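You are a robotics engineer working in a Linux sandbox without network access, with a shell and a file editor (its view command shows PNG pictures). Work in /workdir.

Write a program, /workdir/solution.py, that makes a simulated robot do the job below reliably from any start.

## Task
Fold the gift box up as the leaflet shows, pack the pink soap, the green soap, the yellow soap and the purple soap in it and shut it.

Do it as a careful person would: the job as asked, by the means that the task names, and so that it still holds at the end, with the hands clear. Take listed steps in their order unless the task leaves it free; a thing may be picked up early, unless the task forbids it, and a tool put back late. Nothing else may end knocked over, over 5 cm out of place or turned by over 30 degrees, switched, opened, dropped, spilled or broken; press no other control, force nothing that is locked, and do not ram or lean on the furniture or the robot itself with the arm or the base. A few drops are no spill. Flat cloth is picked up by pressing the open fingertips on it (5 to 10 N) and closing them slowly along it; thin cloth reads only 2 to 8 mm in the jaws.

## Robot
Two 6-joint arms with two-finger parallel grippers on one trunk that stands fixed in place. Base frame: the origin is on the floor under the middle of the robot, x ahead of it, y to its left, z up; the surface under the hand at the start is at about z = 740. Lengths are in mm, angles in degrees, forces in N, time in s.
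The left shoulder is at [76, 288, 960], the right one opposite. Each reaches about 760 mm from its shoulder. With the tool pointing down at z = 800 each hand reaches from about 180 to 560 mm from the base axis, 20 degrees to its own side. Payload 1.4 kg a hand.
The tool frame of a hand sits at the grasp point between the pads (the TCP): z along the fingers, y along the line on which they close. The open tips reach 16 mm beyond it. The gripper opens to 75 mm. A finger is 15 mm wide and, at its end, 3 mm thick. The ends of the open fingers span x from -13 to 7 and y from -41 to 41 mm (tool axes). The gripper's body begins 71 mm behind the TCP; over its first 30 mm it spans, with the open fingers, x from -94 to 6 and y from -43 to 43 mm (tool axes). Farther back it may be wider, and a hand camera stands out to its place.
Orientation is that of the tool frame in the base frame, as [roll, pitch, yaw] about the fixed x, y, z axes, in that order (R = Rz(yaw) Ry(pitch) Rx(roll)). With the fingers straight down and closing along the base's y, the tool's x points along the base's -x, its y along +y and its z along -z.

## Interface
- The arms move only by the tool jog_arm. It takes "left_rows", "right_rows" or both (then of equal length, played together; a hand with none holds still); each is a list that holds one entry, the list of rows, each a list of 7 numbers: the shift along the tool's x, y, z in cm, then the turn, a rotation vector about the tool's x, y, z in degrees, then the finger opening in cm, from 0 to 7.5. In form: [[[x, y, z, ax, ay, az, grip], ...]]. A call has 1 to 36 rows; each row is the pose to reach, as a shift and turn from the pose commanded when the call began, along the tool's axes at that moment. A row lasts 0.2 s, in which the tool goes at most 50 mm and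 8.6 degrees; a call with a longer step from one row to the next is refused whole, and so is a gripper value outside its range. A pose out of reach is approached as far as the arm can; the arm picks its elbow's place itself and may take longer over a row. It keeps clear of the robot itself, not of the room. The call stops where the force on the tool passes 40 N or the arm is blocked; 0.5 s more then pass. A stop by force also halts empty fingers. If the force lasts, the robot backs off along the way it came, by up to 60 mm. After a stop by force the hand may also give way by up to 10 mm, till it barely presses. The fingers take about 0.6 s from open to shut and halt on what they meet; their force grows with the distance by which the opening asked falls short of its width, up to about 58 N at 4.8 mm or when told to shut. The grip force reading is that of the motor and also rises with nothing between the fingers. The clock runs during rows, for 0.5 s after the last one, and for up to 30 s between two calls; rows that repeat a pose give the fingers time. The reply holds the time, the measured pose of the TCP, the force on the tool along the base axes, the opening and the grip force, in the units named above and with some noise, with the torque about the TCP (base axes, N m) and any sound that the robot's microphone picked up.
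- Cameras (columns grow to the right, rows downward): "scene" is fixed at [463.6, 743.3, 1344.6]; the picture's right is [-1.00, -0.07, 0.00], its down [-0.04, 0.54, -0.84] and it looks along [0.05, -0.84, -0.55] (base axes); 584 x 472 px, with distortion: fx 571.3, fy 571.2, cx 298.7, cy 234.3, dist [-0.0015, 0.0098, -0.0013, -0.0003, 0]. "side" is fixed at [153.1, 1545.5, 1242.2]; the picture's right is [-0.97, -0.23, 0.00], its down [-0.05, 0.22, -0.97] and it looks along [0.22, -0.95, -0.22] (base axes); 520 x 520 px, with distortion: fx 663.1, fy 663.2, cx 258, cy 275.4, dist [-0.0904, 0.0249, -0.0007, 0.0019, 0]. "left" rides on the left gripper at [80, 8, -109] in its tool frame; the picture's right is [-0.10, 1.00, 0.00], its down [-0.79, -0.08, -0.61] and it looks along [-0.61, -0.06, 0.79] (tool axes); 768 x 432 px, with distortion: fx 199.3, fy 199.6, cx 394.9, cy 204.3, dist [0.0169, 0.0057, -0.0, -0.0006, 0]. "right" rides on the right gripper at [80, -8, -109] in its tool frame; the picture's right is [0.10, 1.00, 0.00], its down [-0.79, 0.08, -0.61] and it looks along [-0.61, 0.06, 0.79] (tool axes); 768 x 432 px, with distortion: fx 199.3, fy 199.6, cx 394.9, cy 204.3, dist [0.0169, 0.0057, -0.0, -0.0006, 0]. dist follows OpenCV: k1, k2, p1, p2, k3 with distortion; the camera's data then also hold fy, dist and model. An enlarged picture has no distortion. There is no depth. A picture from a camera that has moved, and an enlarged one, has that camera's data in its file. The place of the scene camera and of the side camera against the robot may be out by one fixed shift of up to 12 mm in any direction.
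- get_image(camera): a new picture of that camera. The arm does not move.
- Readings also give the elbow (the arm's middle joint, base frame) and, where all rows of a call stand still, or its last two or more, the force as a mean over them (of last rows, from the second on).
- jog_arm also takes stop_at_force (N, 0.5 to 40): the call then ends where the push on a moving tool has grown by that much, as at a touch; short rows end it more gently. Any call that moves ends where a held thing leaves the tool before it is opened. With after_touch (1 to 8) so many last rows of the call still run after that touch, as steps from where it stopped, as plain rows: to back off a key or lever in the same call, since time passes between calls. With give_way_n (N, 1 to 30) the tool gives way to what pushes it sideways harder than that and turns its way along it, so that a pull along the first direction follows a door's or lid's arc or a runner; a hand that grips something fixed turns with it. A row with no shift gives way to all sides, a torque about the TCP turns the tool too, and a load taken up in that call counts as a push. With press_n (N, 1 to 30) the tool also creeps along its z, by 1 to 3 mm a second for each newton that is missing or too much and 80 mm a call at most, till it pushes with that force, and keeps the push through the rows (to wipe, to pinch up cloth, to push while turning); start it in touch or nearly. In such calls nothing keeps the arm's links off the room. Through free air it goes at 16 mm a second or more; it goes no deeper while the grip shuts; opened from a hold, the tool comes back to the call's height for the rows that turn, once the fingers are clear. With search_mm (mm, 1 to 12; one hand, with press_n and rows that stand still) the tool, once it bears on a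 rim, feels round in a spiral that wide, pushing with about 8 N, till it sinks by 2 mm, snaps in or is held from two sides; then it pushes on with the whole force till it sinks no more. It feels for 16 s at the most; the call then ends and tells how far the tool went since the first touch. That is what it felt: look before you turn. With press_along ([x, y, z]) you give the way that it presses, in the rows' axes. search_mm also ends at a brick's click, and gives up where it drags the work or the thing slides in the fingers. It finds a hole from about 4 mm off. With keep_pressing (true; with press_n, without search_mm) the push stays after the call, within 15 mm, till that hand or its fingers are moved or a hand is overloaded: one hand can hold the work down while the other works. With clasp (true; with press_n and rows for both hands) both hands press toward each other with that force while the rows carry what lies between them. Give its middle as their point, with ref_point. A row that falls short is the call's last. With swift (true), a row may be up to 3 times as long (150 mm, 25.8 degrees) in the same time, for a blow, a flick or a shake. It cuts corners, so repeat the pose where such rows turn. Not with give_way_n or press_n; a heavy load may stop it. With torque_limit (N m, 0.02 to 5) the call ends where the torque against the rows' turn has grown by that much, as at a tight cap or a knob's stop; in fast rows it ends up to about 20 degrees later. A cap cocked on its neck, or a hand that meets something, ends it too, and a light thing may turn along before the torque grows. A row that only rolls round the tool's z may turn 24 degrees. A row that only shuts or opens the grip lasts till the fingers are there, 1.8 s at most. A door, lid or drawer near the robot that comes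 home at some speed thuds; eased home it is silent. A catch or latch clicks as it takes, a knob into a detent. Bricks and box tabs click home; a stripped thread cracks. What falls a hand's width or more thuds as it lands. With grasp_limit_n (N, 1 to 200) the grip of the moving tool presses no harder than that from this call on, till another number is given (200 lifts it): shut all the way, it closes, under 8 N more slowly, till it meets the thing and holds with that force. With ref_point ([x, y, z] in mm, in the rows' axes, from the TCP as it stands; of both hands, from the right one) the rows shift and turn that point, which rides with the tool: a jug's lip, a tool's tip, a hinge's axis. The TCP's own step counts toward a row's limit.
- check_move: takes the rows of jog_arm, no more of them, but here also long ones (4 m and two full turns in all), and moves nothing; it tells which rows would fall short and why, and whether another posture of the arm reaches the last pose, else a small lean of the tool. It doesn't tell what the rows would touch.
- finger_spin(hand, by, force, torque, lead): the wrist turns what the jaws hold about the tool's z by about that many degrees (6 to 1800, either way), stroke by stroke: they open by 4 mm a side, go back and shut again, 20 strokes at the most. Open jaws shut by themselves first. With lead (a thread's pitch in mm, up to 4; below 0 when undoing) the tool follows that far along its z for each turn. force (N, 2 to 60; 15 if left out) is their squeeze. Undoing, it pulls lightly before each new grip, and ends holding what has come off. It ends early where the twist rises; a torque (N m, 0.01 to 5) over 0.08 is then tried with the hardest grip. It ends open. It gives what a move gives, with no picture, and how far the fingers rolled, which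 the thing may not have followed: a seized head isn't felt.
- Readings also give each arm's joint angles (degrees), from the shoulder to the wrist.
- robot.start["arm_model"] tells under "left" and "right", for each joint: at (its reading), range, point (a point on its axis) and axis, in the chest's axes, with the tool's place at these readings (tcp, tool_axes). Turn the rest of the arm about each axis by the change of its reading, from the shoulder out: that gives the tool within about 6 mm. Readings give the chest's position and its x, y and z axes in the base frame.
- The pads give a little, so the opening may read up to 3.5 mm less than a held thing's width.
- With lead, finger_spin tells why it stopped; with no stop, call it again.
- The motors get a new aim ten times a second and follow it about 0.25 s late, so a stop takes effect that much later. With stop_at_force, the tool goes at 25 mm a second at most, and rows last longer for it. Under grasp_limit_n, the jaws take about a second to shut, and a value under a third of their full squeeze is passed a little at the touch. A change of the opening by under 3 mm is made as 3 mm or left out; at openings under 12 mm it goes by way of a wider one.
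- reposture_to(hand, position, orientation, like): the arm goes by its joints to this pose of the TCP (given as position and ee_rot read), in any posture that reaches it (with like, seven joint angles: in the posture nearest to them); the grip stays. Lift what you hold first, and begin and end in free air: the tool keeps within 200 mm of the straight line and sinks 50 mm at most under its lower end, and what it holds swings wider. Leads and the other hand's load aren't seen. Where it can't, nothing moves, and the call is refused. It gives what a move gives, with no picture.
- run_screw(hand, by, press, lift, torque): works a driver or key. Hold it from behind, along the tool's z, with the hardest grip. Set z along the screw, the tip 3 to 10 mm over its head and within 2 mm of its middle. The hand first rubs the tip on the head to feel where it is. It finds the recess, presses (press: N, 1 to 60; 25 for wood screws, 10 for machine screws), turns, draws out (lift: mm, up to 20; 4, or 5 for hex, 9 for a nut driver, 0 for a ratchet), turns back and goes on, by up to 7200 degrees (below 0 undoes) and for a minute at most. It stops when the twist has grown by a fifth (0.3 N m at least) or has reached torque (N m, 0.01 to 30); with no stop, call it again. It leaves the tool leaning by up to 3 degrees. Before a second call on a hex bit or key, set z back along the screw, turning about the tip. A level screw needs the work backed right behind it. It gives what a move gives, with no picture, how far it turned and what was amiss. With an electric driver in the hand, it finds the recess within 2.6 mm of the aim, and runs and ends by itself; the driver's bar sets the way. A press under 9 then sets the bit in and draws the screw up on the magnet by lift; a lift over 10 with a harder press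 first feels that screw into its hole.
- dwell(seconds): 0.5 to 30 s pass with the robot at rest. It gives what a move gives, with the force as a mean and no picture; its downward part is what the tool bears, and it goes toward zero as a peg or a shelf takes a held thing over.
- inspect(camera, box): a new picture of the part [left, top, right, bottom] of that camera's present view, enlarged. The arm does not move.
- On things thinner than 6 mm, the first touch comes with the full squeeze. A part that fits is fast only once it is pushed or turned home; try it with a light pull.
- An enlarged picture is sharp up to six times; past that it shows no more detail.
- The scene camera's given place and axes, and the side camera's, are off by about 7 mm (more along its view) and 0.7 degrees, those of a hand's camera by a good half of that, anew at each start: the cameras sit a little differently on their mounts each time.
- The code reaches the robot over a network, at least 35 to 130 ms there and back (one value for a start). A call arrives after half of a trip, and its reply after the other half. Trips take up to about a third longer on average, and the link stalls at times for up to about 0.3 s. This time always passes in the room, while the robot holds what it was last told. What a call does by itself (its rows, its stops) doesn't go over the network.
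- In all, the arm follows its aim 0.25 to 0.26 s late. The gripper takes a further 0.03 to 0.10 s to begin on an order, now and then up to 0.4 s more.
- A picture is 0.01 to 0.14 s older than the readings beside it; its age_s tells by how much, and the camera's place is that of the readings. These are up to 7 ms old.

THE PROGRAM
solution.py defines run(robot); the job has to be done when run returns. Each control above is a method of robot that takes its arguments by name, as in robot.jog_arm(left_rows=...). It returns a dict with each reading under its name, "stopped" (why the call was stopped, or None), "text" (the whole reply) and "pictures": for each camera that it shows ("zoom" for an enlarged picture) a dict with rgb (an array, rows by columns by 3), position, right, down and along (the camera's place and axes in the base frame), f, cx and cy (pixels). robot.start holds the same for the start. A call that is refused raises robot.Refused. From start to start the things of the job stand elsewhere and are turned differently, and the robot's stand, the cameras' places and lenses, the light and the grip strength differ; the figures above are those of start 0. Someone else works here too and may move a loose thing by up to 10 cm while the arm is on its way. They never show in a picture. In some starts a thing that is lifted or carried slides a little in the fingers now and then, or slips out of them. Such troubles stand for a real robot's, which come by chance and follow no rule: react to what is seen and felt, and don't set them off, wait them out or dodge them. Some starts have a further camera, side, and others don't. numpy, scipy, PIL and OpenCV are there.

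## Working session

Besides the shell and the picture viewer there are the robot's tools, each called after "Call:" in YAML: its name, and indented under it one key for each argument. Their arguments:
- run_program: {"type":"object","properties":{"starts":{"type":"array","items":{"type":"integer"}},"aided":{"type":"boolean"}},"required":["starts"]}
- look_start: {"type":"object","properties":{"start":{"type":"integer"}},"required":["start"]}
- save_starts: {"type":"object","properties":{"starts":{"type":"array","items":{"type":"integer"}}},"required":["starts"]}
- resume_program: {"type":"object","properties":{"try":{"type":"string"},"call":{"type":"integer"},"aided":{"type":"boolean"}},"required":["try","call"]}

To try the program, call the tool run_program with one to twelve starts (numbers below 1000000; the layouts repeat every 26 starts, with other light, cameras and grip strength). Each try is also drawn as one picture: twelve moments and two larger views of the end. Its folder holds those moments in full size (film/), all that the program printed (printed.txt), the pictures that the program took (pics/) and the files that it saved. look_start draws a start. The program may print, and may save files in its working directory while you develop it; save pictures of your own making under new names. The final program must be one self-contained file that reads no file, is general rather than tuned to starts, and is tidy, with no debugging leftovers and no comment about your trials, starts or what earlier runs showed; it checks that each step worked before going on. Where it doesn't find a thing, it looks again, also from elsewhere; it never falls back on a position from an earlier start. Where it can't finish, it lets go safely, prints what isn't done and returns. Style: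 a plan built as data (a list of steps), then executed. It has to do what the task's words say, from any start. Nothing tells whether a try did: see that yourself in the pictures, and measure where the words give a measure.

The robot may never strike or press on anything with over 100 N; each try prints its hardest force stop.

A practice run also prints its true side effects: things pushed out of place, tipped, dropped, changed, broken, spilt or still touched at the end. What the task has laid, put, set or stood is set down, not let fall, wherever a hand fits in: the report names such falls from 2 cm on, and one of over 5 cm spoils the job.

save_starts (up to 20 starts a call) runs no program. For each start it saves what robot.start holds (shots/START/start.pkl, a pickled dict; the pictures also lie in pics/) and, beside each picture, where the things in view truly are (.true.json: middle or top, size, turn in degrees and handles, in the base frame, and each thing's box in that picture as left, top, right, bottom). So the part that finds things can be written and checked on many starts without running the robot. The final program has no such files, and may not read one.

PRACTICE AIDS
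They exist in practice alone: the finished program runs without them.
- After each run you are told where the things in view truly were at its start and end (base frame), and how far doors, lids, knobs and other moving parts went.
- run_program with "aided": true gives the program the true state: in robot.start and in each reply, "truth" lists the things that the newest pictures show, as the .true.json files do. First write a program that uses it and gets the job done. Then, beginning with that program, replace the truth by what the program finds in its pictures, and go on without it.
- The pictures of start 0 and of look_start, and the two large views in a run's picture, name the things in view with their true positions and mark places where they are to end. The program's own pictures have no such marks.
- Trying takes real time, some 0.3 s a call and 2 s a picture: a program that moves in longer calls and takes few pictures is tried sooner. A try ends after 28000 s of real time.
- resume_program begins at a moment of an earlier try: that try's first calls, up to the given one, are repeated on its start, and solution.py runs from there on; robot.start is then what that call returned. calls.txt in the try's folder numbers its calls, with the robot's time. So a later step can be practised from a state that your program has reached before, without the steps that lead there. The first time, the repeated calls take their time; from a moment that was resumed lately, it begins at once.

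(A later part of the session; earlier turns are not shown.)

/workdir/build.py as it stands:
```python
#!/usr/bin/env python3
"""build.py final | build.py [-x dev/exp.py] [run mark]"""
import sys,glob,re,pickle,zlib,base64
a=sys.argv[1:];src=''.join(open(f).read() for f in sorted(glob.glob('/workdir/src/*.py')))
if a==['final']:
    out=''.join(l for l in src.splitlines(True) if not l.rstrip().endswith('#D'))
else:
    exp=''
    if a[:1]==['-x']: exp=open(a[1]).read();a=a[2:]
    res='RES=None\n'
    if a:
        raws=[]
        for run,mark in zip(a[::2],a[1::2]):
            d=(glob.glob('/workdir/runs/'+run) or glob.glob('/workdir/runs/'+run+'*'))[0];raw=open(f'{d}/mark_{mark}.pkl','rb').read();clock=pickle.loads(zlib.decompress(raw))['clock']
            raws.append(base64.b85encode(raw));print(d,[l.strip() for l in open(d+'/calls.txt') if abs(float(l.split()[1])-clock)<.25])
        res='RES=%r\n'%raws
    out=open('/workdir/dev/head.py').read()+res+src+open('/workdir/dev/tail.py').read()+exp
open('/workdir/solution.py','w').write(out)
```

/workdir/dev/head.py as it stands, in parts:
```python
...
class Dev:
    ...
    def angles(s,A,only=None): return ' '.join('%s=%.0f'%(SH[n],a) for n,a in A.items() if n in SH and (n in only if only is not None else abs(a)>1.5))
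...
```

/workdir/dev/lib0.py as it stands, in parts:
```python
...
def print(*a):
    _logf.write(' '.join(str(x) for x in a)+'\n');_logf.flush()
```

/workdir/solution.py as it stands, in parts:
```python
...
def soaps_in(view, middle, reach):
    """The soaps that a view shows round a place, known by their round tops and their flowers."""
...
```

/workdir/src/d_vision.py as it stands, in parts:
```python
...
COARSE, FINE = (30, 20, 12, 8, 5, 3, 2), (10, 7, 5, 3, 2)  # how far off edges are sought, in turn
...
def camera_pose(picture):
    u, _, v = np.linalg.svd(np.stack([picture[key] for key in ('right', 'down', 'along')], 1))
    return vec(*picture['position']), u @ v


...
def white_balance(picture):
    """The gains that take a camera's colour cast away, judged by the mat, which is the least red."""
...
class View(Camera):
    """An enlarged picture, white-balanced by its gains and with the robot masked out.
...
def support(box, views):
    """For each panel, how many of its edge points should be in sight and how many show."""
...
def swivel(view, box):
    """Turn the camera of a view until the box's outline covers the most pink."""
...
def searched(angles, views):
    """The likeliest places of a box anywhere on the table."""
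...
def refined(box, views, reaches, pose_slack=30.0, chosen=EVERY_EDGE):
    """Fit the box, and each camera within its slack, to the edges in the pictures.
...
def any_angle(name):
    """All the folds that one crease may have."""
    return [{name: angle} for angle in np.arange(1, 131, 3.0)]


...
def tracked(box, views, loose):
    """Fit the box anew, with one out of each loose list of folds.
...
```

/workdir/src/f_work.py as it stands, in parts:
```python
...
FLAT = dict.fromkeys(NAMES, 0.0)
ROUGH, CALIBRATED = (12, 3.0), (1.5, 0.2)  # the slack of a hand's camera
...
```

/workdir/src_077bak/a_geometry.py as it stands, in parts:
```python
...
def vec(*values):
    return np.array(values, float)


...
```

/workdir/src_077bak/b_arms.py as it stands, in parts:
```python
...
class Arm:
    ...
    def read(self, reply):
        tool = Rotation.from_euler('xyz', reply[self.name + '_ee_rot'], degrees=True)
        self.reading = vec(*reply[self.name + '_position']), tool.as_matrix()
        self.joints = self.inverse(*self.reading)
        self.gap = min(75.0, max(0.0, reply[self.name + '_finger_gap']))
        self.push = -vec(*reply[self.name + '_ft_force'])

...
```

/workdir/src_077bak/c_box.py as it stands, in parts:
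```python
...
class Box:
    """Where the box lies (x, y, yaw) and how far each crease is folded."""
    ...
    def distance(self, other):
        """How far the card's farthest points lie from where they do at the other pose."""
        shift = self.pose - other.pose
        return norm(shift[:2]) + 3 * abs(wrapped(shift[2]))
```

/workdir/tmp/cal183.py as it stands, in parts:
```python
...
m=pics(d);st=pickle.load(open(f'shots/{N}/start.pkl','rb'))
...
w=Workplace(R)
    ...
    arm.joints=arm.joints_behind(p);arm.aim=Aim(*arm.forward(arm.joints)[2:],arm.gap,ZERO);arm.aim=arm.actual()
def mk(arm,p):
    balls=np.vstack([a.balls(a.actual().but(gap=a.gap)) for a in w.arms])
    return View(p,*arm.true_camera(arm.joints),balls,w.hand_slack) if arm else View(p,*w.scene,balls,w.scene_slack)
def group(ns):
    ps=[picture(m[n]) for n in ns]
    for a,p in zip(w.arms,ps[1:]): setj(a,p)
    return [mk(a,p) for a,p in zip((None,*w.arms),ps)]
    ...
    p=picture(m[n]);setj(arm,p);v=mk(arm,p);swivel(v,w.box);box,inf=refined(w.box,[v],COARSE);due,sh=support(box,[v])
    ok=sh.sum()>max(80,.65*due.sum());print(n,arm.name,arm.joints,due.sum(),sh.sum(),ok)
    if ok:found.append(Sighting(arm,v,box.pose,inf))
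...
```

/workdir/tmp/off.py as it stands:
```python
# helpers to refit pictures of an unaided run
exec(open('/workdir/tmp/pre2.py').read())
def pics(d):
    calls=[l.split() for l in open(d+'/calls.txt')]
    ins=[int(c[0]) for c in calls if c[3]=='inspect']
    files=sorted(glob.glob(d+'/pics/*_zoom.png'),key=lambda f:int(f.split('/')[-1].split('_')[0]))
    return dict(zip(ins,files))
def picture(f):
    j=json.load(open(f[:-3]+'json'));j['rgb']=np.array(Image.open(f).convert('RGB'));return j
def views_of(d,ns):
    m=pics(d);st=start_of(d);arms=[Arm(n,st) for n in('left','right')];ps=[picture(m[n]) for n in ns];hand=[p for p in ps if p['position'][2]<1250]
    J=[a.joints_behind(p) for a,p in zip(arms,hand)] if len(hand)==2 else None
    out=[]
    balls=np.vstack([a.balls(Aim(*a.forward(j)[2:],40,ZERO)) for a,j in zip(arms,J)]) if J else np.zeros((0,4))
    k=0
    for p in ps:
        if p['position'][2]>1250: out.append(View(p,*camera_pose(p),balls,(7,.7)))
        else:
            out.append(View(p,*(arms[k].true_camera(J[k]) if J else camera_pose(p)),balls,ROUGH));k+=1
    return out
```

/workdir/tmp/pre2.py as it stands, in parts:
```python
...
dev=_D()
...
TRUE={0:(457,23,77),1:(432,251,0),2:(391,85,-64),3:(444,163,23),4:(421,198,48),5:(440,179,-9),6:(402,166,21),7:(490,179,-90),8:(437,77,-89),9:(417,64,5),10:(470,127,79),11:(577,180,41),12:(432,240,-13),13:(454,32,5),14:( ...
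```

```bash
cd /workdir; sed -e "s/^def mk(arm,p):/def mk(arm,p):\n    p['gains']=w.gains[arm.name if arm else 'scene']/" tmp/cal183.py | sed '/^ims=\[\]/,$d' | grep -v "^print(values" | sed 's/;print(n,arm.name,arm.joints,due.sum(),sh.sum(),ok)//' > tmp/cal183b.py; cat >> tmp/cal183b.py <<'E'
print(w.gains)
V=group([56,59,60]);v=V[0];refined(w.box,[v],COARSE,pose_slack=.01);due,sh=support(w.box,[v]);print('scene',v.eye-w.scene[0],due.sum(),sh.sum())
w.scene,w.scene_slack=(v.eye,v.axes),(1.,.05)
A={**FLAT,'front wall':60,'right side':80,'left side':80,'right front ear':80,'left front ear':80,'right back ear':80,'left back ear':80}
for a in w.arms:a.gap=20
V=group([376,377,378]);b=searched(A,V)[0]
b,lead=tracked(b,V,[any_angle(n) for n in A if A[n]]);b,lead=tracked(b,V,[any_angle(n) for n in A if A[n]])
for n0 in (376,380,387,391,398,402):
    V=group([n0,n0+1,n0+2]);c,lead=tracked(b,V,());print(n0,c.pose,lead,c.distance(b),dev.__dict__.get('fit'),{k:round(v) for k,v in c.angles.items() if v});b=c
E
python3 tmp/cal183b.py 183
cat > tmp/wb2.py <<'E'
exec(open('/workdir/tmp/off.py').read())
for N in sys.argv[1:]:
    d=glob.glob(f'runs/07[57]_start{N}')[0];m=pics(d);G={c:white_balance(picture(f'{d}/pics/000_{c}.png')) for c in('scene','left','right')}
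    ns=[n for n in m if 4<n<56];res=[]
    for bal in(0,1):
        fr=[];so=[]
        for k,n in enumerate([1]+ns[::2]):
            p=picture(m[n]);cam='scene' if k==0 else 'left' if k<=6 else 'right'
            if bal:p['gains']=G[cam]
            v=View(p,*camera_pose(p),np.zeros((0,4)),ROUGH);b=Box(vec(*TRUE[int(N)%26]),FLAT);swivel(v,b);b,_=refined(b,[v],COARSE);due,sh=support(b,[v]);fr.append(sh.sum()/max(1,due.sum()))
        res.append(fr)
    print(N,np.round([G[c][0] for c in G],2).tolist(),np.round(np.mean(res,1),3).tolist(),np.round(np.min(res,1),2).tolist(),flush=True)
E
(python3 tmp/wb2.py 182 184 185 186 187 188 189 190 > tmp/a.txt &  python3 tmp/wb2.py 183 191 192 193 150 144 141 143> tmp/b.txt; wait); cat tmp/a.txt tmp/b.txt
```

```text
first [428.5 243.2  -0.5]
[1.4 2.5 1.5 1.3 2.  1.3 1.7 1.  1.6 1.5 1.4 1.2 1.1 1.4 2.2 2.4 1.2 2.8 1.6 2.3 1.4 2.2 1.9 1.5]
cal [421.1 248.7  -0.6]
{'scene': array([1.3, 1. , 0.9]), 'right': array([1.1, 1. , 1. ]), 'left': array([1.1, 1. , 0.9]), 'side': array([1., 1., 1.])}
scene [-7.5 11.1  7.4] 435.0 434.0
376 [351.1 218.9 -22.1] inf 0.12453952804356866 1239 0.86 [] {'front wall': 48, 'right side': 77, 'left side': 76, 'right front ear': 81, 'left front ear': 84, 'right back ear': 91, 'left back ear': 92}
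380 [351.4 218.5 -22. ] inf 0.6279663366398063 983 0.83 [] {'front wall': 48, 'right side': 77, 'left side': 76, 'right front ear': 81, 'left front ear': 84, 'right back ear': 91, 'left back ear': 91}
387 [351.1 218.8 -22.1] inf 0.5122167675305925 1238 0.87 [] {'front wall': 49, 'right side': 77, 'left side': 77, 'right front ear': 81, 'left front ear': 83, 'right back ear': 91, 'left back ear': 92}
391 [351.5 218.3 -22. ] inf 0.744358403642848 982 0.84 [] {'front wall': 48, 'right side': 78, 'left side': 76, 'right front ear': 81, 'left front ear': 84, 'right back ear': 91, 'left back ear': 91}
398 [351.3 218.9 -22. ] inf 0.620969171882108 1240 0.86 [] {'front wall': 48, 'right side': 77, 'left side': 76, 'right front ear': 81, 'left front ear': 84, 'right back ear': 91, 'left back ear': 92}
402 [351.5 218.4 -22. ] inf 0.5422254949637956 984 0.83 [] {'front wall': 48, 'right side': 77, 'left side': 76, 'right front ear': 81, 'left front ear': 84, 'right back ear': 91, 'left back ear': 91}
183 [1.32, 1.07, 1.06] [0.823, 0.901] [0.0, 0.77]
191 [1.0, 0.99, 1.0] [0.878, 0.879] [0.79, 0.79]
192 [1.03, 0.98, 1.03] [0.853, 0.852] [0.71, 0.71]
193 [1.01, 0.98, 0.98] [0.867, 0.866] [0.79, 0.78]
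182 [1.03, 0.99, 1.02] [0.912, 0.913] [0.78, 0.78]
184 [1.01, 0.99, 1.01] [0.894, 0.894] [0.8, 0.8]
185 [0.96, 0.98, 0.96] [0.915, 0.915] [0.84, 0.84]
186 [0.99, 1.02, 0.99] [0.813, 0.812] [0.67, 0.66]
187 [1.03, 1.04, 1.07] [0.885, 0.886] [0.74, 0.75]
188 [1.02, 1.01, 0.96] [0.866, 0.864] [0.77, 0.77]
189 [0.96, 0.91, 0.97] [0.874, 0.872] [0.72, 0.72]
190 [0.93, 0.96, 0.97] [0.883, 0.883] [0.78, 0.78]
Traceback (most recent call last):
  File "/workdir/tmp/wb2.py", line 3, in <module>
    d=glob.glob(f'runs/07[57]_start{N}')[0];m=pics(d);G={c:white_balance(picture(f'{d}/pics/000_{c}.png')) for c in('scene','left','right')}
      ~~~~~~~~~~~~~~~~~~~~~~~~~~~~~~~~~~^^^
IndexError: list index out of range
```

```bash
cd /workdir; cat > tmp/wb3.py <<'E'
exec(open('/workdir/tmp/off.py').read())
H=[]
class D2:
    def __getattr__(s,n): return lambda *a,**k:None
    def peak(s,p,sc,fl,hue,sat): H.append((round(float(hue)),round(float(sat),2)))
dev=D2()
for N,ns in(('183',[56]),('187',[1]),('189',[1]),('190',[1])):
    d=f'runs/077_start{N}';m=pics(d);g=white_balance(picture(f'{d}/pics/000_scene.png'))
    for bal in(0,1):
        p=picture(m[ns[0]])
        if bal:p['gains']=g
        v=View(p,*camera_pose(p),np.zeros((0,4)),ROUGH);H.clear()
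        f=soaps_in(v,vec(450,100,0),380);print(N,bal,sorted(f),sorted(H))
E
python3 tmp/wb3.py; ./build.py final; python3 -m pyflakes solution.py 2>&1 | head; awk 'length>110' solution.py | wc -l; grep -n -i -E "start [0-9]|trial|debug|earlier run|dev\.|truth|open\(" solution.py; sed -n 1,30p solution.py
```

```text
183 0 ['green', 'pink', 'yellow'] [(66, 0.46), (174, 0.52), (242, 0.44), (325, 0.25)]
183 1 ['green', 'pink', 'purple', 'yellow'] [(41, 0.63), (152, 0.37), (278, 0.36), (357, 0.44)]
187 0 ['green', 'pink', 'purple', 'yellow'] [(48, 0.42), (166, 0.32), (263, 0.33), (345, 0.31)]
187 1 ['green', 'pink', 'purple', 'yellow'] [(46, 0.47), (153, 0.3), (274, 0.29), (355, 0.33)]
189 0 ['green', 'pink', 'yellow'] [(3, 0.38), (44, 0.49), (133, 0.25)]
189 1 ['green', 'pink', 'yellow'] [(47, 0.44), (148, 0.28), (357, 0.33)]
190 0 ['green', 'pink', 'purple', 'yellow'] [(38, 0.56), (147, 0.29), (285, 0.31), (358, 0.42)]
190 1 ['green', 'pink', 'purple', 'yellow'] [(42, 0.52), (156, 0.33), (270, 0.33), (354, 0.38)]
python3.13: No module named pyflakes
0
"""Fold a roll-end gift box, pack four soaps in it and shut it.

The flat blank serves as a target to calibrate both arms and the cameras. From then on a
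hinged model of the box is fitted to the pictures before and after every move. PLAN, near
the end of this file, lists the steps. Each step says when it counts as done and in which
ways the hands could do it; the box is slid to a better place when none is in reach.

The joints are soft, so every pose that is asked for also names the force that the hand
is to exert there, and the command is placed that much beyond it.

Lengths are in mm, angles in degrees, forces in N and torques in N m. The box frame has
its origin under the middle of the base, x to the right side and y toward the lid.
"""
import itertools
from collections import Counter
from contextlib import suppress
from dataclasses import dataclass, field, replace

import cv2
import numpy as np
from scipy import ndimage, signal, sparse
from scipy.optimize import least_squares
from scipy.sparse.csgraph import dijkstra
from scipy.spatial.transform import Rotation


class Setback(Exception):
    """A move did not go as planned; the step may be tried again."""
```

```bash
cd /workdir; grep -n "^class \|^def " src/h_folding.py src/g_planner.py; sed -n '/^class BackWall/,$p' src/h_folding.py | grep -v '#D$'
```

```text
src/h_folding.py:11:def sign_of(name):
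src/h_folding.py:15:def curl_of(box):
src/h_folding.py:19:def is_rolled(box):
src/h_folding.py:23:def contact(angles, name, place, axes):
src/h_folding.py:31:def touching(angles, name, place, axes, push=0.0, off=0.0):
src/h_folding.py:38:def standing(point, axes, push=0.0):
src/h_folding.py:43:def above(aim, height):
src/h_folding.py:47:def front_grip(x, closing, tilt):
src/h_folding.py:52:def side_grip(side, along, tilt, flip, angle=88.0):
src/h_folding.py:62:def side_ways(box, side, places=(0,), tilts=(0, -15, 15, -30, 30), more=lambda grip: []):
src/h_folding.py:71:def take_side(work, hand):
src/h_folding.py:81:class Step:
src/h_folding.py:105:class Slide(Step):
src/h_folding.py:141:class Pinch(Step):
src/h_folding.py:246:class Ear(Step):
src/h_folding.py:346:def roll_folds(wall, curl):
src/h_folding.py:351:def raising(x, closing, tilt, wall, off=0.0):
src/h_folding.py:358:def front_options(box, aims_of, offsets, tilts, lift):
src/h_folding.py:371:class FrontWall(Step):
src/h_folding.py:419:class Roll(Step):
src/h_folding.py:536:class Lock(Step):
src/h_folding.py:563:class BackWall(Step):
src/h_folding.py:625:class Shut(Step):
src/g_planner.py:11:class Way:
src/g_planner.py:23:class Hand:
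src/g_planner.py:64:def rating(work, arm, way, poses):
src/g_planner.py:81:def clear_ways(box, ways):
src/g_planner.py:88:def castings(work, step):
src/g_planner.py:98:def best_ways(work, step, pose, least):
src/g_planner.py:119:def suitability(work, step, poses, least):
src/g_planner.py:135:def tolls(work, poses, start):
src/g_planner.py:149:def slides(toll, turning):
src/g_planner.py:161:def first_leg(work, steps, later, mover, least):
class BackWall(Step):
    """Raise the back wall.

    The hand in front tips the box by its front wall, so that the other can get a
    fingertip under the lid, and then holds it down.
    """
    loose = [[{'back wall': wall, 'lid': lid}
              for wall in np.arange(1, 62, 6.0) for lid in np.arange(1, 62, 6.0)]]
    in_turn = True

    def __str__(self):
        return 'raise the back wall'

    def done(self, work):
        return work.box.angles['back wall'] > 30

    @staticmethod
    def grips(closing, tilt):
        """The front wall held as the box lies, and with the box tipped forward."""
        grip = front_grip(0, closing, tilt)
        pivot, turn = -63 * Y, rot(14 * X)
        return grip, grip.placed(pivot - turn @ pivot + 3 * UP, turn)

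    @staticmethod
    def strokes(box, closing, tilt):
        """The aims that go under the lid, and those that raise it, ever nearer to its crease."""
        low = leaning(90, 40, closing, tilt)
        under = [Aim(vec(0, 250, 10), low), Aim(vec(0, 206, 10), low),
                 Aim(vec(0, 203, 16), low, force=UP - Y)]
        up = []
        for wall in np.linspace(14, 86, 7):
            lid = min(9 + wall / 12 + 1.3 * box.angles['lid'], 75)
            out, push = (np.interp(wall + lid, [23, 50, 79, 102], values)
                         for values in ([92, 80, 42, 26], [1.5, 2, 2.5, 3.5]))
            up.append(touching({'back wall': wall, 'lid': lid}, 'lid', (0, 109.6 + out), low, push))
        return under, up

    def options(self, work):
        holds, lifts = [], []
        for detail in TILTS:
            (grip, tipped), (under, up) = self.grips(*detail), self.strokes(work.box, *detail)
            aims = [grip.but(gap=35).drawn_back(50), grip.but(force=-10 * UP), tipped]
            holds.append(Way(0.2 * abs(detail[1]), aims, detail))
            aims = [above(under[0], 70).shifted(25 * Y), up[3], under[0], up[-1]]
            lifts.append(Way(0.2 * abs(detail[1]), aims, detail))
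        return [(holds, lifts)]

    def act(self, work, holder, lifter):
        grip, tipped = self.grips(*holder.way.detail)
        under, up = self.strokes(work.box, *lifter.way.detail)
        holder.grasp(grip)
        holder.follow(tipped)
        lifter.follow(under[0].shifted(25 * Y), *under[:2])
        lifter.follow_with(holder, [grip, grip.but(force=-10 * UP)], under[2], step=8)
        lifter.follow(*up, step=8)
        work.wait(3)
        lifter.follow(up[-2].unloaded(), up[-3].unloaded(), up[-3].unloaded().shifted(90 * Y), step=10)
        holder.let_go()
        work.box = work.box.bent({'back wall': 45.0, 'lid': 10.0})


class Shut(Step):
    """Bring the lid over, tuck its flap in behind the front wall and press it home.

    The hand in front first holds the box and then pushes on the flap. The hand behind
    ends with both fingertips on the lid, the rear one holding the box down.
    """
    loose = [[{'back wall': wall, 'lid': lid, 'flap': 86.0 if wall + lid > 160 else 62.0}
              for wall in np.arange(8, 91, 10.0) for lid in np.arange(4, 95, 8.0)]]
    WALL = 88  # the back wall's angle meanwhile
    REAR, SPAN = 122.0, 62.0  # the rear fingertip's place on the flat lid, and the fingers' opening

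    def __str__(self):
        return 'shut the lid'

    def done(self, work):
        return work.box.angles['back wall'] + work.box.angles['lid'] > 175

    def raised(self, slope):
        return {'back wall': self.WALL, 'lid': 180 - self.WALL - slope}

    def tucking(self, closing, tilt):
        """The aim that holds the box, and those that push the flap in as the lid sinks."""
        axes = leaning(-90, 45, closing, tilt)
        pushes = [touching({**self.raised(slope), 'flap': flap}, 'flap', (0, 222.6 + out), axes, push, off)
                  for slope, flap, out, push, off in (
                      (28, 57, 26, 0, 12), (28, 60, 26, 0.5, 0), (28, 80, 26, 3, 0),
                      (27, 103, 27, 5.5, 0), (21, 101, 25, 5.8, 0), (14, 99, 21, 6.5, 0))]
        return Aim(vec(0, -58, RIM + 1), axes, force=2 * Y - 12 * UP), pushes

    def astride(self, closing, tilt, slope, pull, press, push):
        """Both tips on the lid: the rear one pulls and presses, the other pushes on the lid."""
        turn, origin = panel_frame(self.raised(slope), 'lid')
        tip = TIP + Y * cos_sin(closing)[1] * (self.SPAN / 2 + 1.2)
        return Aim(origin + turn @ vec(0, self.REAR, -CARD / 2), leaning(90, slope, closing, tilt),
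                   self.SPAN, tip, turn[:, 2] * push - Y * pull - UP * press,
                   np.cross(turn[:, 1] * (self.SPAN + 2.4), turn[:, 2] * push) / 1000)

    def swinging(self, box, closing, tilt):
        """The aims that swing the lid over the box with one tip, and set the other on it."""
        aims = []
        for wall, lid, lean, push, off in (
                (min(45, box.angles['back wall']), 8, 60, 0, 15), (55, 14, 56, 1, 0),
                (70, 24, 48, 1.7, 0), (82, 36, 40, 2, 0), (87, 50, 32, 2.3, 0), (87, 64, 26, 2.5, 0)):
            turn, origin = panel_frame({'back wall': wall, 'lid': lid}, 'lid')
            tip = TIP - Y * cos_sin(closing)[1] * (self.SPAN / 2 + 1.2)
            aims.append(Aim(origin + turn @ vec(0, self.REAR + self.SPAN + 2.4, -CARD / 2 - off),
                            leaning(90, lean, closing, tilt), self.SPAN, tip, push * turn[:, 2]))
        return [aims[0].shifted(30 * Y), *aims,
                self.astride(closing, tilt, 28, 0.5, 3, 1.7), self.astride(closing, tilt, 28, 1.2, 9, 0.7)]

    def options(self, work):
        tucks, swings = [], []
        for detail in TILTS:
            (hold, pushes), aims = self.tucking(*detail), self.swinging(work.box, *detail)
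            tucks.append(Way(0.2 * abs(detail[1]), [above(hold, 25), hold, pushes[0], pushes[3]], detail))
            aims = [*aims[:2], aims[4], aims[-1], self.astride(*detail, 0, 0, 4, 7)]
            if abs(detail[1]) <= 10:
                swings.append(Way(0.5 * abs(detail[1]), aims, detail))
        return [(tucks, swings)]

    def act(self, work, tucker, closer):
        def astride(*values):
            return self.astride(*closer.way.detail, *values)

        hold, pushes = self.tucking(*tucker.way.detail)
        tucker.press(hold)
        closer.follow(*self.swinging(work.box, *closer.way.detail), step=8)
        tucker.follow(hold.unloaded(), hold.unloaded().shifted(vec(0, -35, 2)),
                      pushes[0].shifted(vec(0, -27, 7)), pushes[0])
        for push, slope in zip(pushes[1:], (28, 28, 27, 21, 14)):
            pull = max(1.2, 0.6 * push.force[1])
            tucker.follow_with(closer, [astride(slope, pull, 9, 1.1)], push, step=5)
            if closer.short()[2] > 10 or not -15 < tucker.short()[1] < 10:
                raise Setback('the flap does not go in')
        away = [pushes[-1].unloaded().shifted(shift) for shift in (vec(0, -4, 1), vec(0, -50, 30))]
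        tucker.follow_with(closer, [astride(13, 0, 9, 3)] * 2, *away, step=8)
        closer.follow(astride(6, 0, 6, 5), astride(0, 0, 4, 7), step=4, turn=2)
        work.wait(3)
        closer.let_go(self.SPAN)
        work.box = work.box.bent({'back wall': 88.0, 'lid': 92.0, 'flap': 86.0})
```

```bash
cd /workdir; ./build.py final; cp solution.py tmp/final_078.py; cp -r src src_078 2>/dev/null; diff tmp/final_076.py solution.py; python3 -c "import solution; print('ok')"; ls runs | tail -2
```

```text
650a651
> MAT_COLOUR = vec(0.67, 1, 0.87)  # the cutting mat's red, green and blue in white light
694a696,707
> def white_balance(picture):
>     """The gains that take a camera's colour cast away, judged by the mat, which is the least red."""
>     pixels = Camera(picture, *camera_pose(picture)).pixels(MAP[25:110:2, 30:190:2].reshape(-1, 3))
>     colours = sample(picture['rgb'], pixels).astype(float)
>     colours = colours[colours[:, 1] > 60]
>     if len(colours) < 100:
>         return np.ones(3)
>     ratios = colours / colours[:, 1:2]
>     mat = ratios[:, 0] <= 1.15 * np.percentile(ratios[:, 0], 12)
>     return np.clip(MAT_COLOUR / np.median(ratios[mat], axis=0), 0.65, 1.5)
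> 
> 
696c709
<     """An enlarged picture with the robot masked out.
---
>     """An enlarged picture, white-balanced by its gains and with the robot masked out.
704c717,718
<         self.rgb = cv2.GaussianBlur(picture['rgb'].astype(np.float32), (0, 0), 0.7)
---
>         raw = cv2.GaussianBlur(picture['rgb'].astype(np.float32), (0, 0), 0.7)
>         self.rgb = raw * np.float32(picture.get('gains', 1))
707c721
<         red, green, blue = np.moveaxis(self.rgb, 2, 0)
---
>         red, green, blue = np.moveaxis(raw, 2, 0)
708a723
>         red, green, blue = np.moveaxis(self.rgb, 2, 0)
1089a1105
>         self.gains = {name: white_balance(picture) for name, picture in pictures.items()}
1118,1120c1134,1136
<         reply = self.robot.inspect(camera=arm.name if arm else 'scene',
<                                    box=[int(edge) for edge in (*low, *high)])
<         picture = reply['pictures']['zoom']
---
>         name = arm.name if arm else 'scene'
>         reply = self.robot.inspect(camera=name, box=[int(edge) for edge in (*low, *high)])
>         picture = {**reply['pictures']['zoom'], 'gains': self.gains[name]}
2422,2423c2438,2442
< def attempt(work, step, choice):
<     """Bring the hands up to the box, make sure that it still lies so, and do the step."""
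---
> def attempt(work, step, choice, setbacks):
>     """Bring the hands up to the box, make sure that it still lies so, and do the step.
> 
>     If the hands have hidden the box too often, the look taken before their approach has to do.
>     """
2432c2451
<     if not work.look(moving_on=False) and work.setbacks[step] < 3:
---
>     if not work.look(moving_on=False) and setbacks < 3:
2475c2494
<         step = steps[0]
---
>         step = goal = steps[0]
2480c2499,2500
<             attempt(work, step, choice)
---
>             goal = step if step in stage else goal
>             attempt(work, step, choice, work.setbacks[goal])
2483c2503
<             work.setbacks[step if step in stage else steps[0]] += 1
---
>             work.setbacks[goal] += 1
ok
077_start192
077_start193
```

Call:
run_program:
  starts: [183,1014,194,195,196,197,198,199,200,201,202,203]

```text
start 183: the program ran to its end; ended at 1285 s after 937 calls; force stops 0; side effects: none; picture: runs/080_start183/film.png
truly, at the start (base frame, mm): gift box middle [432.0, 251.0, 741.0], turned 0.0 degrees; soap middle [350.0, -82.0, 754.0], turned 108.0 degrees; gift box inside top [432.0, 252.0, 743.0], turned 0.0 degrees; soap middle [414.0, -61.0, 754.0], turned 148.0 degrees; soap middle [479.0, -39.0, 754.0], turned -172.0 degrees; soap middle [543.0, -18.0, 754.0], turned -132.0 degrees; gift box left side middle [321.0, 251.0, 741.0], turned to -0.0 degrees (shut 90.0, open 0.0); gift box left back ear middle [322.0, 337.0, 741.0], turned to 0.0 degrees (shut 90.0, open 0.0); gift box left front ear middle [321.0, 164.0, 741.0], turned to -0.0 degrees (shut 90.0, open 0.0); gift box front wall middle [431.0, 165.0, 741.0], turned to -0.0 degrees (shut 90.0, open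 0.0); gift box back wall middle [432.0, 336.0, 741.0], turned to -0.0 degrees (shut 90.0, open 0.0); soap tray middle [446.0, -50.0, 745.0], turned -72.0 degrees; gift box wall top middle [431.0, 138.0, 741.0], turned to -0.0 degrees (shut 90.0, open 0.0); gift box inner wall middle [431.0, 111.0, 741.0], turned to -0.0 degrees (shut 90.0, open 0.0); gift box left lid wing middle [333.0, 420.0, 741.0], turned to 0.0 degrees (shut 90.0, open 0.0); gift box right side middle [542.0, 250.0, 741.0], turned to -0.0 degrees (shut 90.0, open 0.0)
truly, at the end (base frame, mm): gift box middle [390.0, 102.0, 741.0], turned 10.0 degrees; soap middle [352.0, 76.0, 753.0], turned -110.0 degrees; gift box inside top [390.0, 103.0, 743.0], turned 10.0 degrees; soap middle [372.0, 120.0, 753.0], turned -86.0 degrees; soap middle [411.0, 87.0, 753.0], turned -33.0 degrees; soap middle [427.0, 129.0, 753.0], turned -50.0 degrees; wing nut middle [511.0, -400.0, 758.0], turned 180.0 degrees; wing nut middle [511.0, -350.0, 758.0], turned 180.0 degrees; wing nut middle [511.0, -300.0, 758.0], turned 180.0 degrees; washcloth middle [426.0, 667.0, 761.0], its own corners [[472.0, 611.0, 743.0], [384.0, 671.0, 743.0], [355.0, 781.0, 749.0], [551.0, 671.0, 745.0]], 40% lying open; wing nut middle [511.0, -250.0, 758.0], turned 180.0 degrees; long wall middle [659.0, -400.0, 773.0], turned 180.0 degrees; gift box back wall middle [379.0, 163.0, 766.0], turned to 87.5 degrees (shut 90.0, open 0.0); gift box right back ear middle [438.0, 170.0, 766.0], turned to 89.5 degrees (shut 90.0, open 0.0); long wall middle [659.0, -350.0, 773.0], turned 180.0 degrees; parts holder middle [629.0, -325.0, 750.0], turned -90.0 degrees
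truly, parts that move: gift box left side turns from 90 (shut) to 0 (open) degrees: -0 at the start, -0 to 137.7 on the way, 89.6 at the end; gift box left back ear turns from 90 (shut) to 0 (open) degrees: 0 at the start, -6.5 to 158.8 on the way, 89.5 at the end; gift box left front ear turns from 90 (shut) to 0 (open) degrees: -0 at the start, -6.6 to 146.3 on the way, 89.6 at the end; gift box front wall turns from 90 (shut) to 0 (open) degrees: -0 at the start, -0.9 to 90.6 on the way, 89.4 at the end; gift box back wall turns from 90 (shut) to 0 (open) degrees: -0 at the start, -0.4 to 90.5 on the way, 87.5 at the end; gift box wall top turns from 90 (shut) to 0 (open) degrees: -0 at the start, -0.3 to 90.1 on the way, 86.6 at the end; gift box inner wall turns from 90 (shut) to 0 (open) degrees: -0 at the start, -0 to 120.7 on the way, 92.5 at the end; gift box left lid wing turns from 90 (shut) to 0 (open) degrees: 0 at the start, 0 to 159.5 on the way, 90.2 at the end
The box is folded, packed and shut.

start 1014: the program ran to its end; ended at 1221 s after 831 calls; force stops 0; side effects: none; picture: runs/080_start1014/film.png
truly, at the start (base frame, mm): gift box middle [457.0, 23.0, 741.0], turned 77.0 degrees; soap middle [645.0, -198.0, 754.0], turned -99.0 degrees; gift box inside top [456.0, 24.0, 743.0], turned 77.0 degrees; soap middle [578.0, -188.0, 754.0], turned -59.0 degrees; soap middle [510.0, -178.0, 754.0], turned -19.0 degrees; soap middle [443.0, -168.0, 754.0], turned 21.0 degrees; gift box lid middle [296.0, 62.0, 741.0], turned to -0.0 degrees (shut 90.0, open 0.0); gift box lid flap middle [222.0, 79.0, 741.0], turned to -0.0 degrees (shut 90.0, open 0.0); gift box left lid wing middle [270.0, -34.0, 741.0], turned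 to 0.0 degrees (shut 90.0, open 0.0); gift box right lid wing middle [316.0, 159.0, 741.0], turned to 0.0 degrees (shut 90.0, open 0.0); gift box left back ear middle [349.0, -64.0, 741.0], turned to 0.0 degrees (shut 90.0, open 0.0); gift box back wall middle [374.0, 43.0, 741.0], turned to -0.0 degrees (shut 90.0, open 0.0); gift box left side middle [432.0, -84.0, 741.0], turned to 0.0 degrees (shut 90.0, open 0.0); gift box right back ear middle [400.0, 150.0, 741.0], turned to 0.0 degrees (shut 90.0, open 0.0); soap tray middle [544.0, -183.0, 745.0], turned 81.0 degrees; gift box left front ear middle [517.0, -104.0, 741.0], turned to -0.0 degrees (shut 90.0, open 0.0)
truly, at the end (base frame, mm): gift box middle [451.0, 12.0, 741.0], turned 26.0 degrees; soap middle [424.0, -23.0, 753.0], turned 32.0 degrees; gift box inside top [451.0, 13.0, 743.0], turned 26.0 degrees; soap middle [428.0, 20.0, 753.0], turned 53.0 degrees; soap middle [473.0, 7.0, 753.0], turned 8.0 degrees; soap middle [476.0, 52.0, 753.0], turned -159.0 degrees; washcloth middle [476.0, 517.0, 761.0], its own corners [[522.0, 461.0, 743.0], [434.0, 521.0, 743.0], [405.0, 631.0, 749.0], [601.0, 521.0, 745.0]], 40% lying open; wing nut middle [561.0, -550.0, 758.0], turned 180.0 degrees; wing nut middle [561.0, -500.0, 758.0], turned 180.0 degrees; wing nut middle [561.0, -450.0, 758.0], turned 180.0 degrees; wing nut middle [561.0, -400.0, 758.0], turned 180.0 degrees
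truly, parts that move: gift box lid turns from 90 (shut) to 0 (open) degrees: -0 at the start, -0.4 to 93.9 on the way, 93.9 at the end; gift box lid flap turns from 90 (shut) to 0 (open) degrees: -0 at the start, -0 to 132 on the way, 85.7 at the end; gift box left lid wing turns from 90 (shut) to 0 (open) degrees: 0 at the start, 0 to 160.4 on the way, 90.9 at the end; gift box right lid wing turns from 90 (shut) to 0 (open) degrees: 0 at the start, 0 to 161.4 on the way, 91.4 at the end; gift box left back ear turns from 90 (shut) to 0 (open) degrees: 0 at the start, -7.8 to 159.2 on the way, 89.5 at the end; gift box back wall turns from 90 (shut) to 0 (open) degrees: -0 at the start, -0.8 to 90.6 on the way, 87.5 at the end; gift box left side turns from 90 (shut) to 0 (open) degrees: 0 at the start, 0 to 138.3 on the way, 91.4 at the end; gift box right back ear turns from 90 (shut) to 0 (open) degrees: 0 at the start, -8.2 to 158.8 on the way, 89.4 at the end
The box is folded, packed and shut.

start 194: the program ran to its end; ended at 1240 s after 907 calls; force stops 0; side effects: none; picture: runs/080_start194/film.png
truly, at the start (base frame, mm): gift box middle [432.0, 240.0, 741.0], turned -13.0 degrees; soap middle [272.0, -136.0, 754.0], turned 118.0 degrees; gift box inside top [432.0, 242.0, 743.0], turned -13.0 degrees; soap middle [332.0, -104.0, 754.0], turned 158.0 degrees; soap middle [392.0, -72.0, 754.0], turned -162.0 degrees; soap middle [452.0, -39.0, 754.0], turned -122.0 degrees; soap tray middle [362.0, -88.0, 745.0], turned -62.0 degrees; gift box left front ear middle [305.0, 179.0, 741.0], turned to -0.0 degrees (shut 90.0, open 0.0); gift box front wall middle [413.0, 156.0, 741.0], turned to -0.0 degrees (shut 90.0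, open 0.0); gift box wall top middle [407.0, 129.0, 741.0], turned to -0.0 degrees (shut 90.0, open 0.0); gift box inner wall middle [401.0, 103.0, 741.0], turned to -0.0 degrees (shut 90.0, open 0.0); gift box left side middle [324.0, 264.0, 741.0], turned to -0.0 degrees (shut 90.0, open 0.0); gift box right front ear middle [520.0, 130.0, 741.0], turned to -0.0 degrees (shut 90.0, open 0.0); gift box left back ear middle [343.0, 347.0, 741.0], turned to 0.0 degrees (shut 90.0, open 0.0); gift box back wall middle [451.0, 324.0, 741.0], turned to -0.0 degrees (shut 90.0, open 0.0); gift box right side middle [540.0, 215.0, 741.0], turned to -0.0 degrees (shut 90.0, open 0.0)
truly, at the end (base frame, mm): gift box middle [375.0, 114.0, 741.0], turned 6.0 degrees; soap middle [337.0, 95.0, 753.0], turned 145.0 degrees; gift box inside top [375.0, 115.0, 743.0], turned 6.0 degrees; soap middle [358.0, 134.0, 753.0], turned -90.0 degrees; soap middle [394.0, 100.0, 753.0], turned -35.0 degrees; soap middle [414.0, 141.0, 753.0], turned 4.0 degrees; wing nut middle [511.0, -400.0, 758.0], turned 180.0 degrees; wing nut middle [511.0, -350.0, 758.0], turned 180.0 degrees; washcloth middle [426.0, 667.0, 761.0], its own corners [[472.0, 611.0, 743.0], [384.0, 671.0, 743.0], [355.0, 781.0, 749.0], [551.0, 671.0, 745.0]], 40% lying open; wing nut middle [511.0, -300.0, 758.0], turned 180.0 degrees; wing nut middle [511.0, -250.0, 758.0], turned 180.0 degrees; gift box back wall middle [368.0, 176.0, 766.0], turned to 87.5 degrees (shut 90.0, open 0.0); gift box right back ear middle [428.0, 178.0, 766.0], turned to 89.4 degrees (shut 90.0, open 0.0); gift box left back ear middle [309.0, 165.0, 766.0], turned to 89.5 degrees (shut 90.0, open 0.0); long wall middle [659.0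, -400.0, 773.0], turned 180.0 degrees; gift box lid middle [374.0, 121.0, 788.0], turned to 94.0 degrees (shut 90.0, open 0.0)
truly, parts that move: gift box left front ear turns from 90 (shut) to 0 (open) degrees: -0 at the start, -2.3 to 145.2 on the way, 89.6 at the end; gift box front wall turns from 90 (shut) to 0 (open) degrees: -0 at the start, -0.6 to 90.6 on the way, 89.4 at the end; gift box wall top turns from 90 (shut) to 0 (open) degrees: -0 at the start, -0.3 to 93 on the way, 88.2 at the end; gift box inner wall turns from 90 (shut) to 0 (open) degrees: -0 at the start, -0 to 117.1 on the way, 90.9 at the end; gift box left side turns from 90 (shut) to 0 (open) degrees: -0 at the start, -0 to 135.6 on the way, 89.5 at the end; gift box right front ear turns from 90 (shut) to 0 (open) degrees: -0 at the start, -7.4 to 144.2 on the way, 89.6 at the end; gift box left back ear turns from 90 (shut) to 0 (open) degrees: 0 at the start, -2.3 to 157.3 on the way, 89.5 at the end; gift box back wall turns from 90 (shut) to 0 (open) degrees: -0 at the start, -1.7 to 90.5 on the way, 87.5 at the end
A try to roll the front wall over the ears was broken off: the arm stopped (stopped in row 3 (left hand): the held thing left the tool; the commanded pose is now the measured one).
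The box is folded, packed and shut.

start 195: the program ran to its end; ended at 1217 s after 810 calls; force stops 0; side effects: none; picture: runs/080_start195/film.png
truly, at the start (base frame, mm): gift box middle [454.0, 32.0, 741.0], turned 5.0 degrees; soap middle [698.0, -162.0, 754.0], turned -67.0 degrees; gift box inside top [454.0, 34.0, 743.0], turned 5.0 degrees; soap middle [636.0, -189.0, 754.0], turned -27.0 degrees; soap middle [573.0, -215.0, 754.0], turned 13.0 degrees; soap middle [510.0, -242.0, 754.0], turned 53.0 degrees; gift box left front ear middle [352.0, -64.0, 741.0], turned to -0.0 degrees (shut 90.0, open 0.0); gift box inner wall middle [467.0, -107.0, 741.0], turned to -0.0 degrees (shut 90.0, open 0.0); gift box left back ear middle [337.0, 108.0, 741.0], turned to 0.0 degrees (shut 90.0, open 0.0); gift box wall top middle [464.0, -80.0, 741.0], turned to -0.0 degrees (shut 90.0, open 0.0); gift box left side middle [344.0, 23.0, 741.0], turned to -0.0 degrees (shut 90.0, open 0.0); gift box front wall middle [462.0, -53.0, 741.0], turned to -0.0 degrees (shut 90.0, open 0.0); gift box left lid wing middle [340.0, 192.0, 741.0], turned to 0.0 degrees (shut 90.0, open 0.0); gift box back wall middle [447.0, 118.0, 741.0], turned to -0.0 degrees (shut 90.0, open 0.0); wing nut middle [561.0, -350.0, 758.0], turned 180.0 degrees; soap tray middle [604.0, -202.0, 745.0], turned 113.0 degrees
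truly, at the end (base frame, mm): gift box middle [384.0, 140.0, 741.0], turned 173.0 degrees; soap middle [424.0, 151.0, 753.0], turned -14.0 degrees; gift box inside top [383.0, 138.0, 743.0], turned 173.0 degrees; soap middle [396.0, 115.0, 753.0], turned 27.0 degrees; soap middle [369.0, 160.0, 753.0], turned 121.0 degrees; soap middle [338.0, 120.0, 753.0], turned -121.0 degrees; wing nut middle [561.0, -450.0, 758.0], turned 180.0 degrees; wing nut middle [561.0, -400.0, 758.0], turned 180.0 degrees; wing nut middle [561.0, -500.0, 758.0], turned 180.0 degrees; gift box right front ear middle [334.0, 205.0, 766.0], turned to 89.6 degrees (shut 90.0, open 0.0); wing nut middle [561.0, -350.0, 758.0], turned 180.0 degrees; gift box wall top middle [391.0, 198.0, 789.0], turned to 90.9 degrees (shut 90.0, open 0.0); gift box front wall middle [391.0, 201.0, 766.0], turned to 89.4 degrees (shut 90.0, open 0.0); gift box inner wall middle [390.0, 194.0, 766.0], turned to 88.2 degrees (shut 90.0, open 0.0); gift box lid flap middle [390.0, 189.0, 766.0], turned to 85.2 degrees (shut 90.0, open 0.0); gift box right side middle [298.0, 150.0, 766.0], turned to 89.6 degrees (shut 90.0, open 0.0)
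truly, parts that move: gift box left front ear turns from 90 (shut) to 0 (open) degrees: -0 at the start, -7.9 to 145.6 on the way, 89.6 at the end; gift box inner wall turns from 90 (shut) to 0 (open) degrees: -0 at the start, -0 to 108.1 on the way, 88.2 at the end; gift box left back ear turns from 90 (shut) to 0 (open) degrees: 0 at the start, -7.9 to 154.4 on the way, 89.4 at the end; gift box wall top turns from 90 (shut) to 0 (open) degrees: -0 at the start, -0.3 to 93.2 on the way, 90.9 at the end; gift box left side turns from 90 (shut) to 0 (open) degrees: -0 at the start, -0 to 138.3 on the way, 89.5 at the end; gift box front wall turns from 90 (shut) to 0 (open) degrees: -0 at the start, -0 to 90.7 on the way, 89.4 at the end; gift box left lid wing turns from 90 (shut) to 0 (open) degrees: 0 at the start, 0 to 160.7 on the way, 90.9 at the end; gift box back wall turns from 90 (shut) to 0 (open) degrees: -0 at the start, -0.7 to 90.5 on the way, 87.5 at the end
A try to pack the yellow soap was broken off: the arm stopped (stopped in row 5 (right hand): the held thing left the tool; the commanded pose is now the measured one).
The box is folded, packed and shut.

start 196: the program ran to its end; ended at 1226 s after 875 calls; force stops 0; side effects: none; picture: runs/080_start196/film.png
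truly, at the start (base frame, mm): gift box middle [505.0, 202.0, 741.0], turned 132.0 degrees; soap middle [617.0, -94.0, 754.0], turned -86.0 degrees; gift box inside top [504.0, 201.0, 743.0], turned 132.0 degrees; soap middle [549.0, -99.0, 754.0], turned -46.0 degrees; soap middle [482.0, -103.0, 754.0], turned -6.0 degrees; soap middle [414.0, -107.0, 754.0], turned 34.0 degrees; gift box right lid wing middle [313.0, 163.0, 741.0], turned to 0.0 degrees (shut 90.0, open 0.0); gift box lid middle [382.0, 91.0, 741.0], turned to -0.0 degrees (shut 90.0, open 0.0); gift box lid flap middle [326.0, 40.0, 741.0], turned to 0.0 degrees (shut 90.0, open 0.0); gift box right back ear middle [368.0, 227.0, 741.0], turned to 0.0 degrees (shut 90.0, open 0.0); gift box back wall middle [442.0, 145.0, 741.0], turned to -0.0 degrees (shut 90.0, open 0.0); gift box left lid wing middle [447.0, 15.0, 741.0], turned to 0.0 degrees (shut 90.0, open 0.0); gift box right side middle [431.0, 284.0, 741.0], turned to -0.0 degrees (shut 90.0, open 0.0); wing nut middle [561.0, -450.0, 758.0], turned 180.0 degrees; gift box left back ear middle [516.0, 63.0, 741.0], turned to 0.0 degrees (shut 90.0, open 0.0); wing nut middle [561.0, -400.0, 758.0], turned 180.0 degrees
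truly, at the end (base frame, mm): gift box middle [438.0, 48.0, 741.0], turned 16.0 degrees; soap middle [404.0, 18.0, 753.0], turned -21.0 degrees; gift box inside top [438.0, 50.0, 743.0], turned 16.0 degrees; soap middle [417.0, 66.0, 753.0], turned 82.0 degrees; soap middle [458.0, 36.0, 753.0], turned 169.0 degrees; soap middle [471.0, 79.0, 753.0], turned 169.0 degrees; washcloth middle [476.0, 617.0, 761.0], its own corners [[522.0, 561.0, 743.0], [434.0, 621.0, 743.0], [405.0, 731.0, 749.0], [601.0, 621.0, 745.0]], 40% lying open; wing nut middle [561.0, -450.0, 758.0], turned 180.0 degrees; wing nut middle [561.0, -400.0, 758.0], turned 180.0 degrees; wing nut middle [561.0, -350.0, 758.0], turned 180.0 degrees; wing nut middle [561.0, -300.0, 758.0], turned 180.0 degrees
truly, parts that move: gift box right lid wing turns from 90 (shut) to 0 (open) degrees: 0 at the start, 0 to 156.6 on the way, 88.2 at the end; gift box lid turns from 90 (shut) to 0 (open) degrees: -0 at the start, -0.1 to 94.6 on the way, 94.6 at the end; gift box lid flap turns from 90 (shut) to 0 (open) degrees: 0 at the start, 0 to 119.3 on the way, 85.1 at the end; gift box right back ear turns from 90 (shut) to 0 (open) degrees: 0 at the start, -5.8 to 157.6 on the way, 89.4 at the end; gift box back wall turns from 90 (shut) to 0 (open) degrees: -0 at the start, -0.3 to 90.6 on the way, 87.5 at the end; gift box left lid wing turns from 90 (shut) to 0 (open) degrees: 0 at the start, 0 to 162.7 on the way, 91 at the end; gift box right side turns from 90 (shut) to 0 (open) degrees: -0 at the start, -0 to 137.3 on the way, 89.7 at the end; gift box left back ear turns from 90 (shut) to 0 (open) degrees: 0 at the start, -6.5 to 154.6 on the way, 89.4 at the end
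A try to fold the flap up was broken off: the arm stopped (out of reach).
The box is folded, packed and shut.

start 197: the program ran to its end; ended at 1181 s after 865 calls; force stops 1, the hardest at 40 N; side effects: none; picture: runs/080_start197/film.png
truly, at the start (base frame, mm): gift box middle [499.0, 68.0, 741.0], turned -8.0 degrees; soap middle [593.0, -292.0, 754.0], turned -123.0 degrees; gift box inside top [500.0, 70.0, 743.0], turned -8.0 degrees; soap middle [536.0, -255.0, 754.0], turned -83.0 degrees; soap middle [480.0, -217.0, 754.0], turned -43.0 degrees; soap middle [423.0, -180.0, 754.0], turned -3.0 degrees; gift box left front ear middle [378.0, -3.0, 741.0], turned to -0.0 degrees (shut 90.0, open 0.0); gift box left side middle [390.0, 84.0, 741.0], turned to -0.0 degrees (shut 90.0, open 0.0); gift box left back ear middle [402.0, 168.0, 741.0], turned to 0.0 degrees (shut 90.0, open 0.0); gift box front wall middle [488.0, -17.0, 741.0], turned to -0.0 degrees (shut 90.0, open 0.0); gift box wall top middle [484.0, -44.0, 741.0], turned to -0.0 degrees (shut 90.0, open 0.0); gift box inner wall middle [480.0, -70.0, 741.0], turned to -0.0 degrees (shut 90.0, open 0.0); soap tray middle [508.0, -236.0, 745.0], turned 57.0 degrees; gift box left lid wing middle [424.0, 249.0, 741.0], turned to 0.0 degrees (shut 90.0, open 0.0); gift box back wall middle [511.0, 153.0, 741.0], turned to -0.0 degrees (shut 90.0, open 0.0); wing nut middle [561.0, -400.0, 758.0], turned 180.0 degrees
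truly, at the end (base frame, mm): gift box middle [449.0, 42.0, 741.0], turned 26.0 degrees; soap middle [422.0, 7.0, 753.0], turned 62.0 degrees; gift box inside top [449.0, 43.0, 743.0], turned 26.0 degrees; soap middle [425.0, 50.0, 753.0], turned 109.0 degrees; soap middle [471.0, 36.0, 753.0], turned 12.0 degrees; soap middle [477.0, 75.0, 753.0], turned 162.0 degrees; washcloth middle [476.0, 517.0, 761.0], its own corners [[522.0, 461.0, 743.0], [434.0, 521.0, 743.0], [405.0, 631.0, 749.0], [601.0, 521.0, 745.0]], 40% lying open; wing nut middle [561.0, -550.0, 758.0], turned 180.0 degrees; wing nut middle [561.0, -500.0, 758.0], turned 180.0 degrees; wing nut middle [561.0, -450.0, 758.0], turned 180.0 degrees; wing nut middle [561.0, -400.0, 758.0], turned 180.0 degrees; soap tray middle [507.0, -236.0, 745.0], turned 56.0 degrees
truly, parts that move: gift box left front ear turns from 90 (shut) to 0 (open) degrees: -0 at the start, -1.3 to 140.6 on the way, 89.6 at the end; gift box left side turns from 90 (shut) to 0 (open) degrees: -0 at the start, -0 to 134.9 on the way, 89.6 at the end; gift box left back ear turns from 90 (shut) to 0 (open) degrees: 0 at the start, -1.3 to 155.1 on the way, 89.4 at the end; gift box front wall turns from 90 (shut) to 0 (open) degrees: -0 at the start, -0.4 to 90.6 on the way, 89.4 at the end; gift box wall top turns from 90 (shut) to 0 (open) degrees: -0 at the start, -0.3 to 96.2 on the way, 92.3 at the end; gift box inner wall turns from 90 (shut) to 0 (open) degrees: -0 at the start, -0 to 114.4 on the way, 86.8 at the end; gift box left lid wing turns from 90 (shut) to 0 (open) degrees: 0 at the start, 0 to 160.6 on the way, 90.4 at the end; gift box back wall turns from 90 (shut) to 0 (open) degrees: -0 at the start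, -1.2 to 90.5 on the way, 87.4 at the end
A try to fold the left side up was broken off: the arm stopped (stopped in row 4 (left hand): the force on the tool passed its limit at 40 N (the readings are from after the stop); the commanded pose is now the measured one).
The box is folded, packed and shut.

start 198: the program ran to its end; ended at 1195 s after 800 calls; force stops 0; side effects: none; picture: runs/080_start198/film.png
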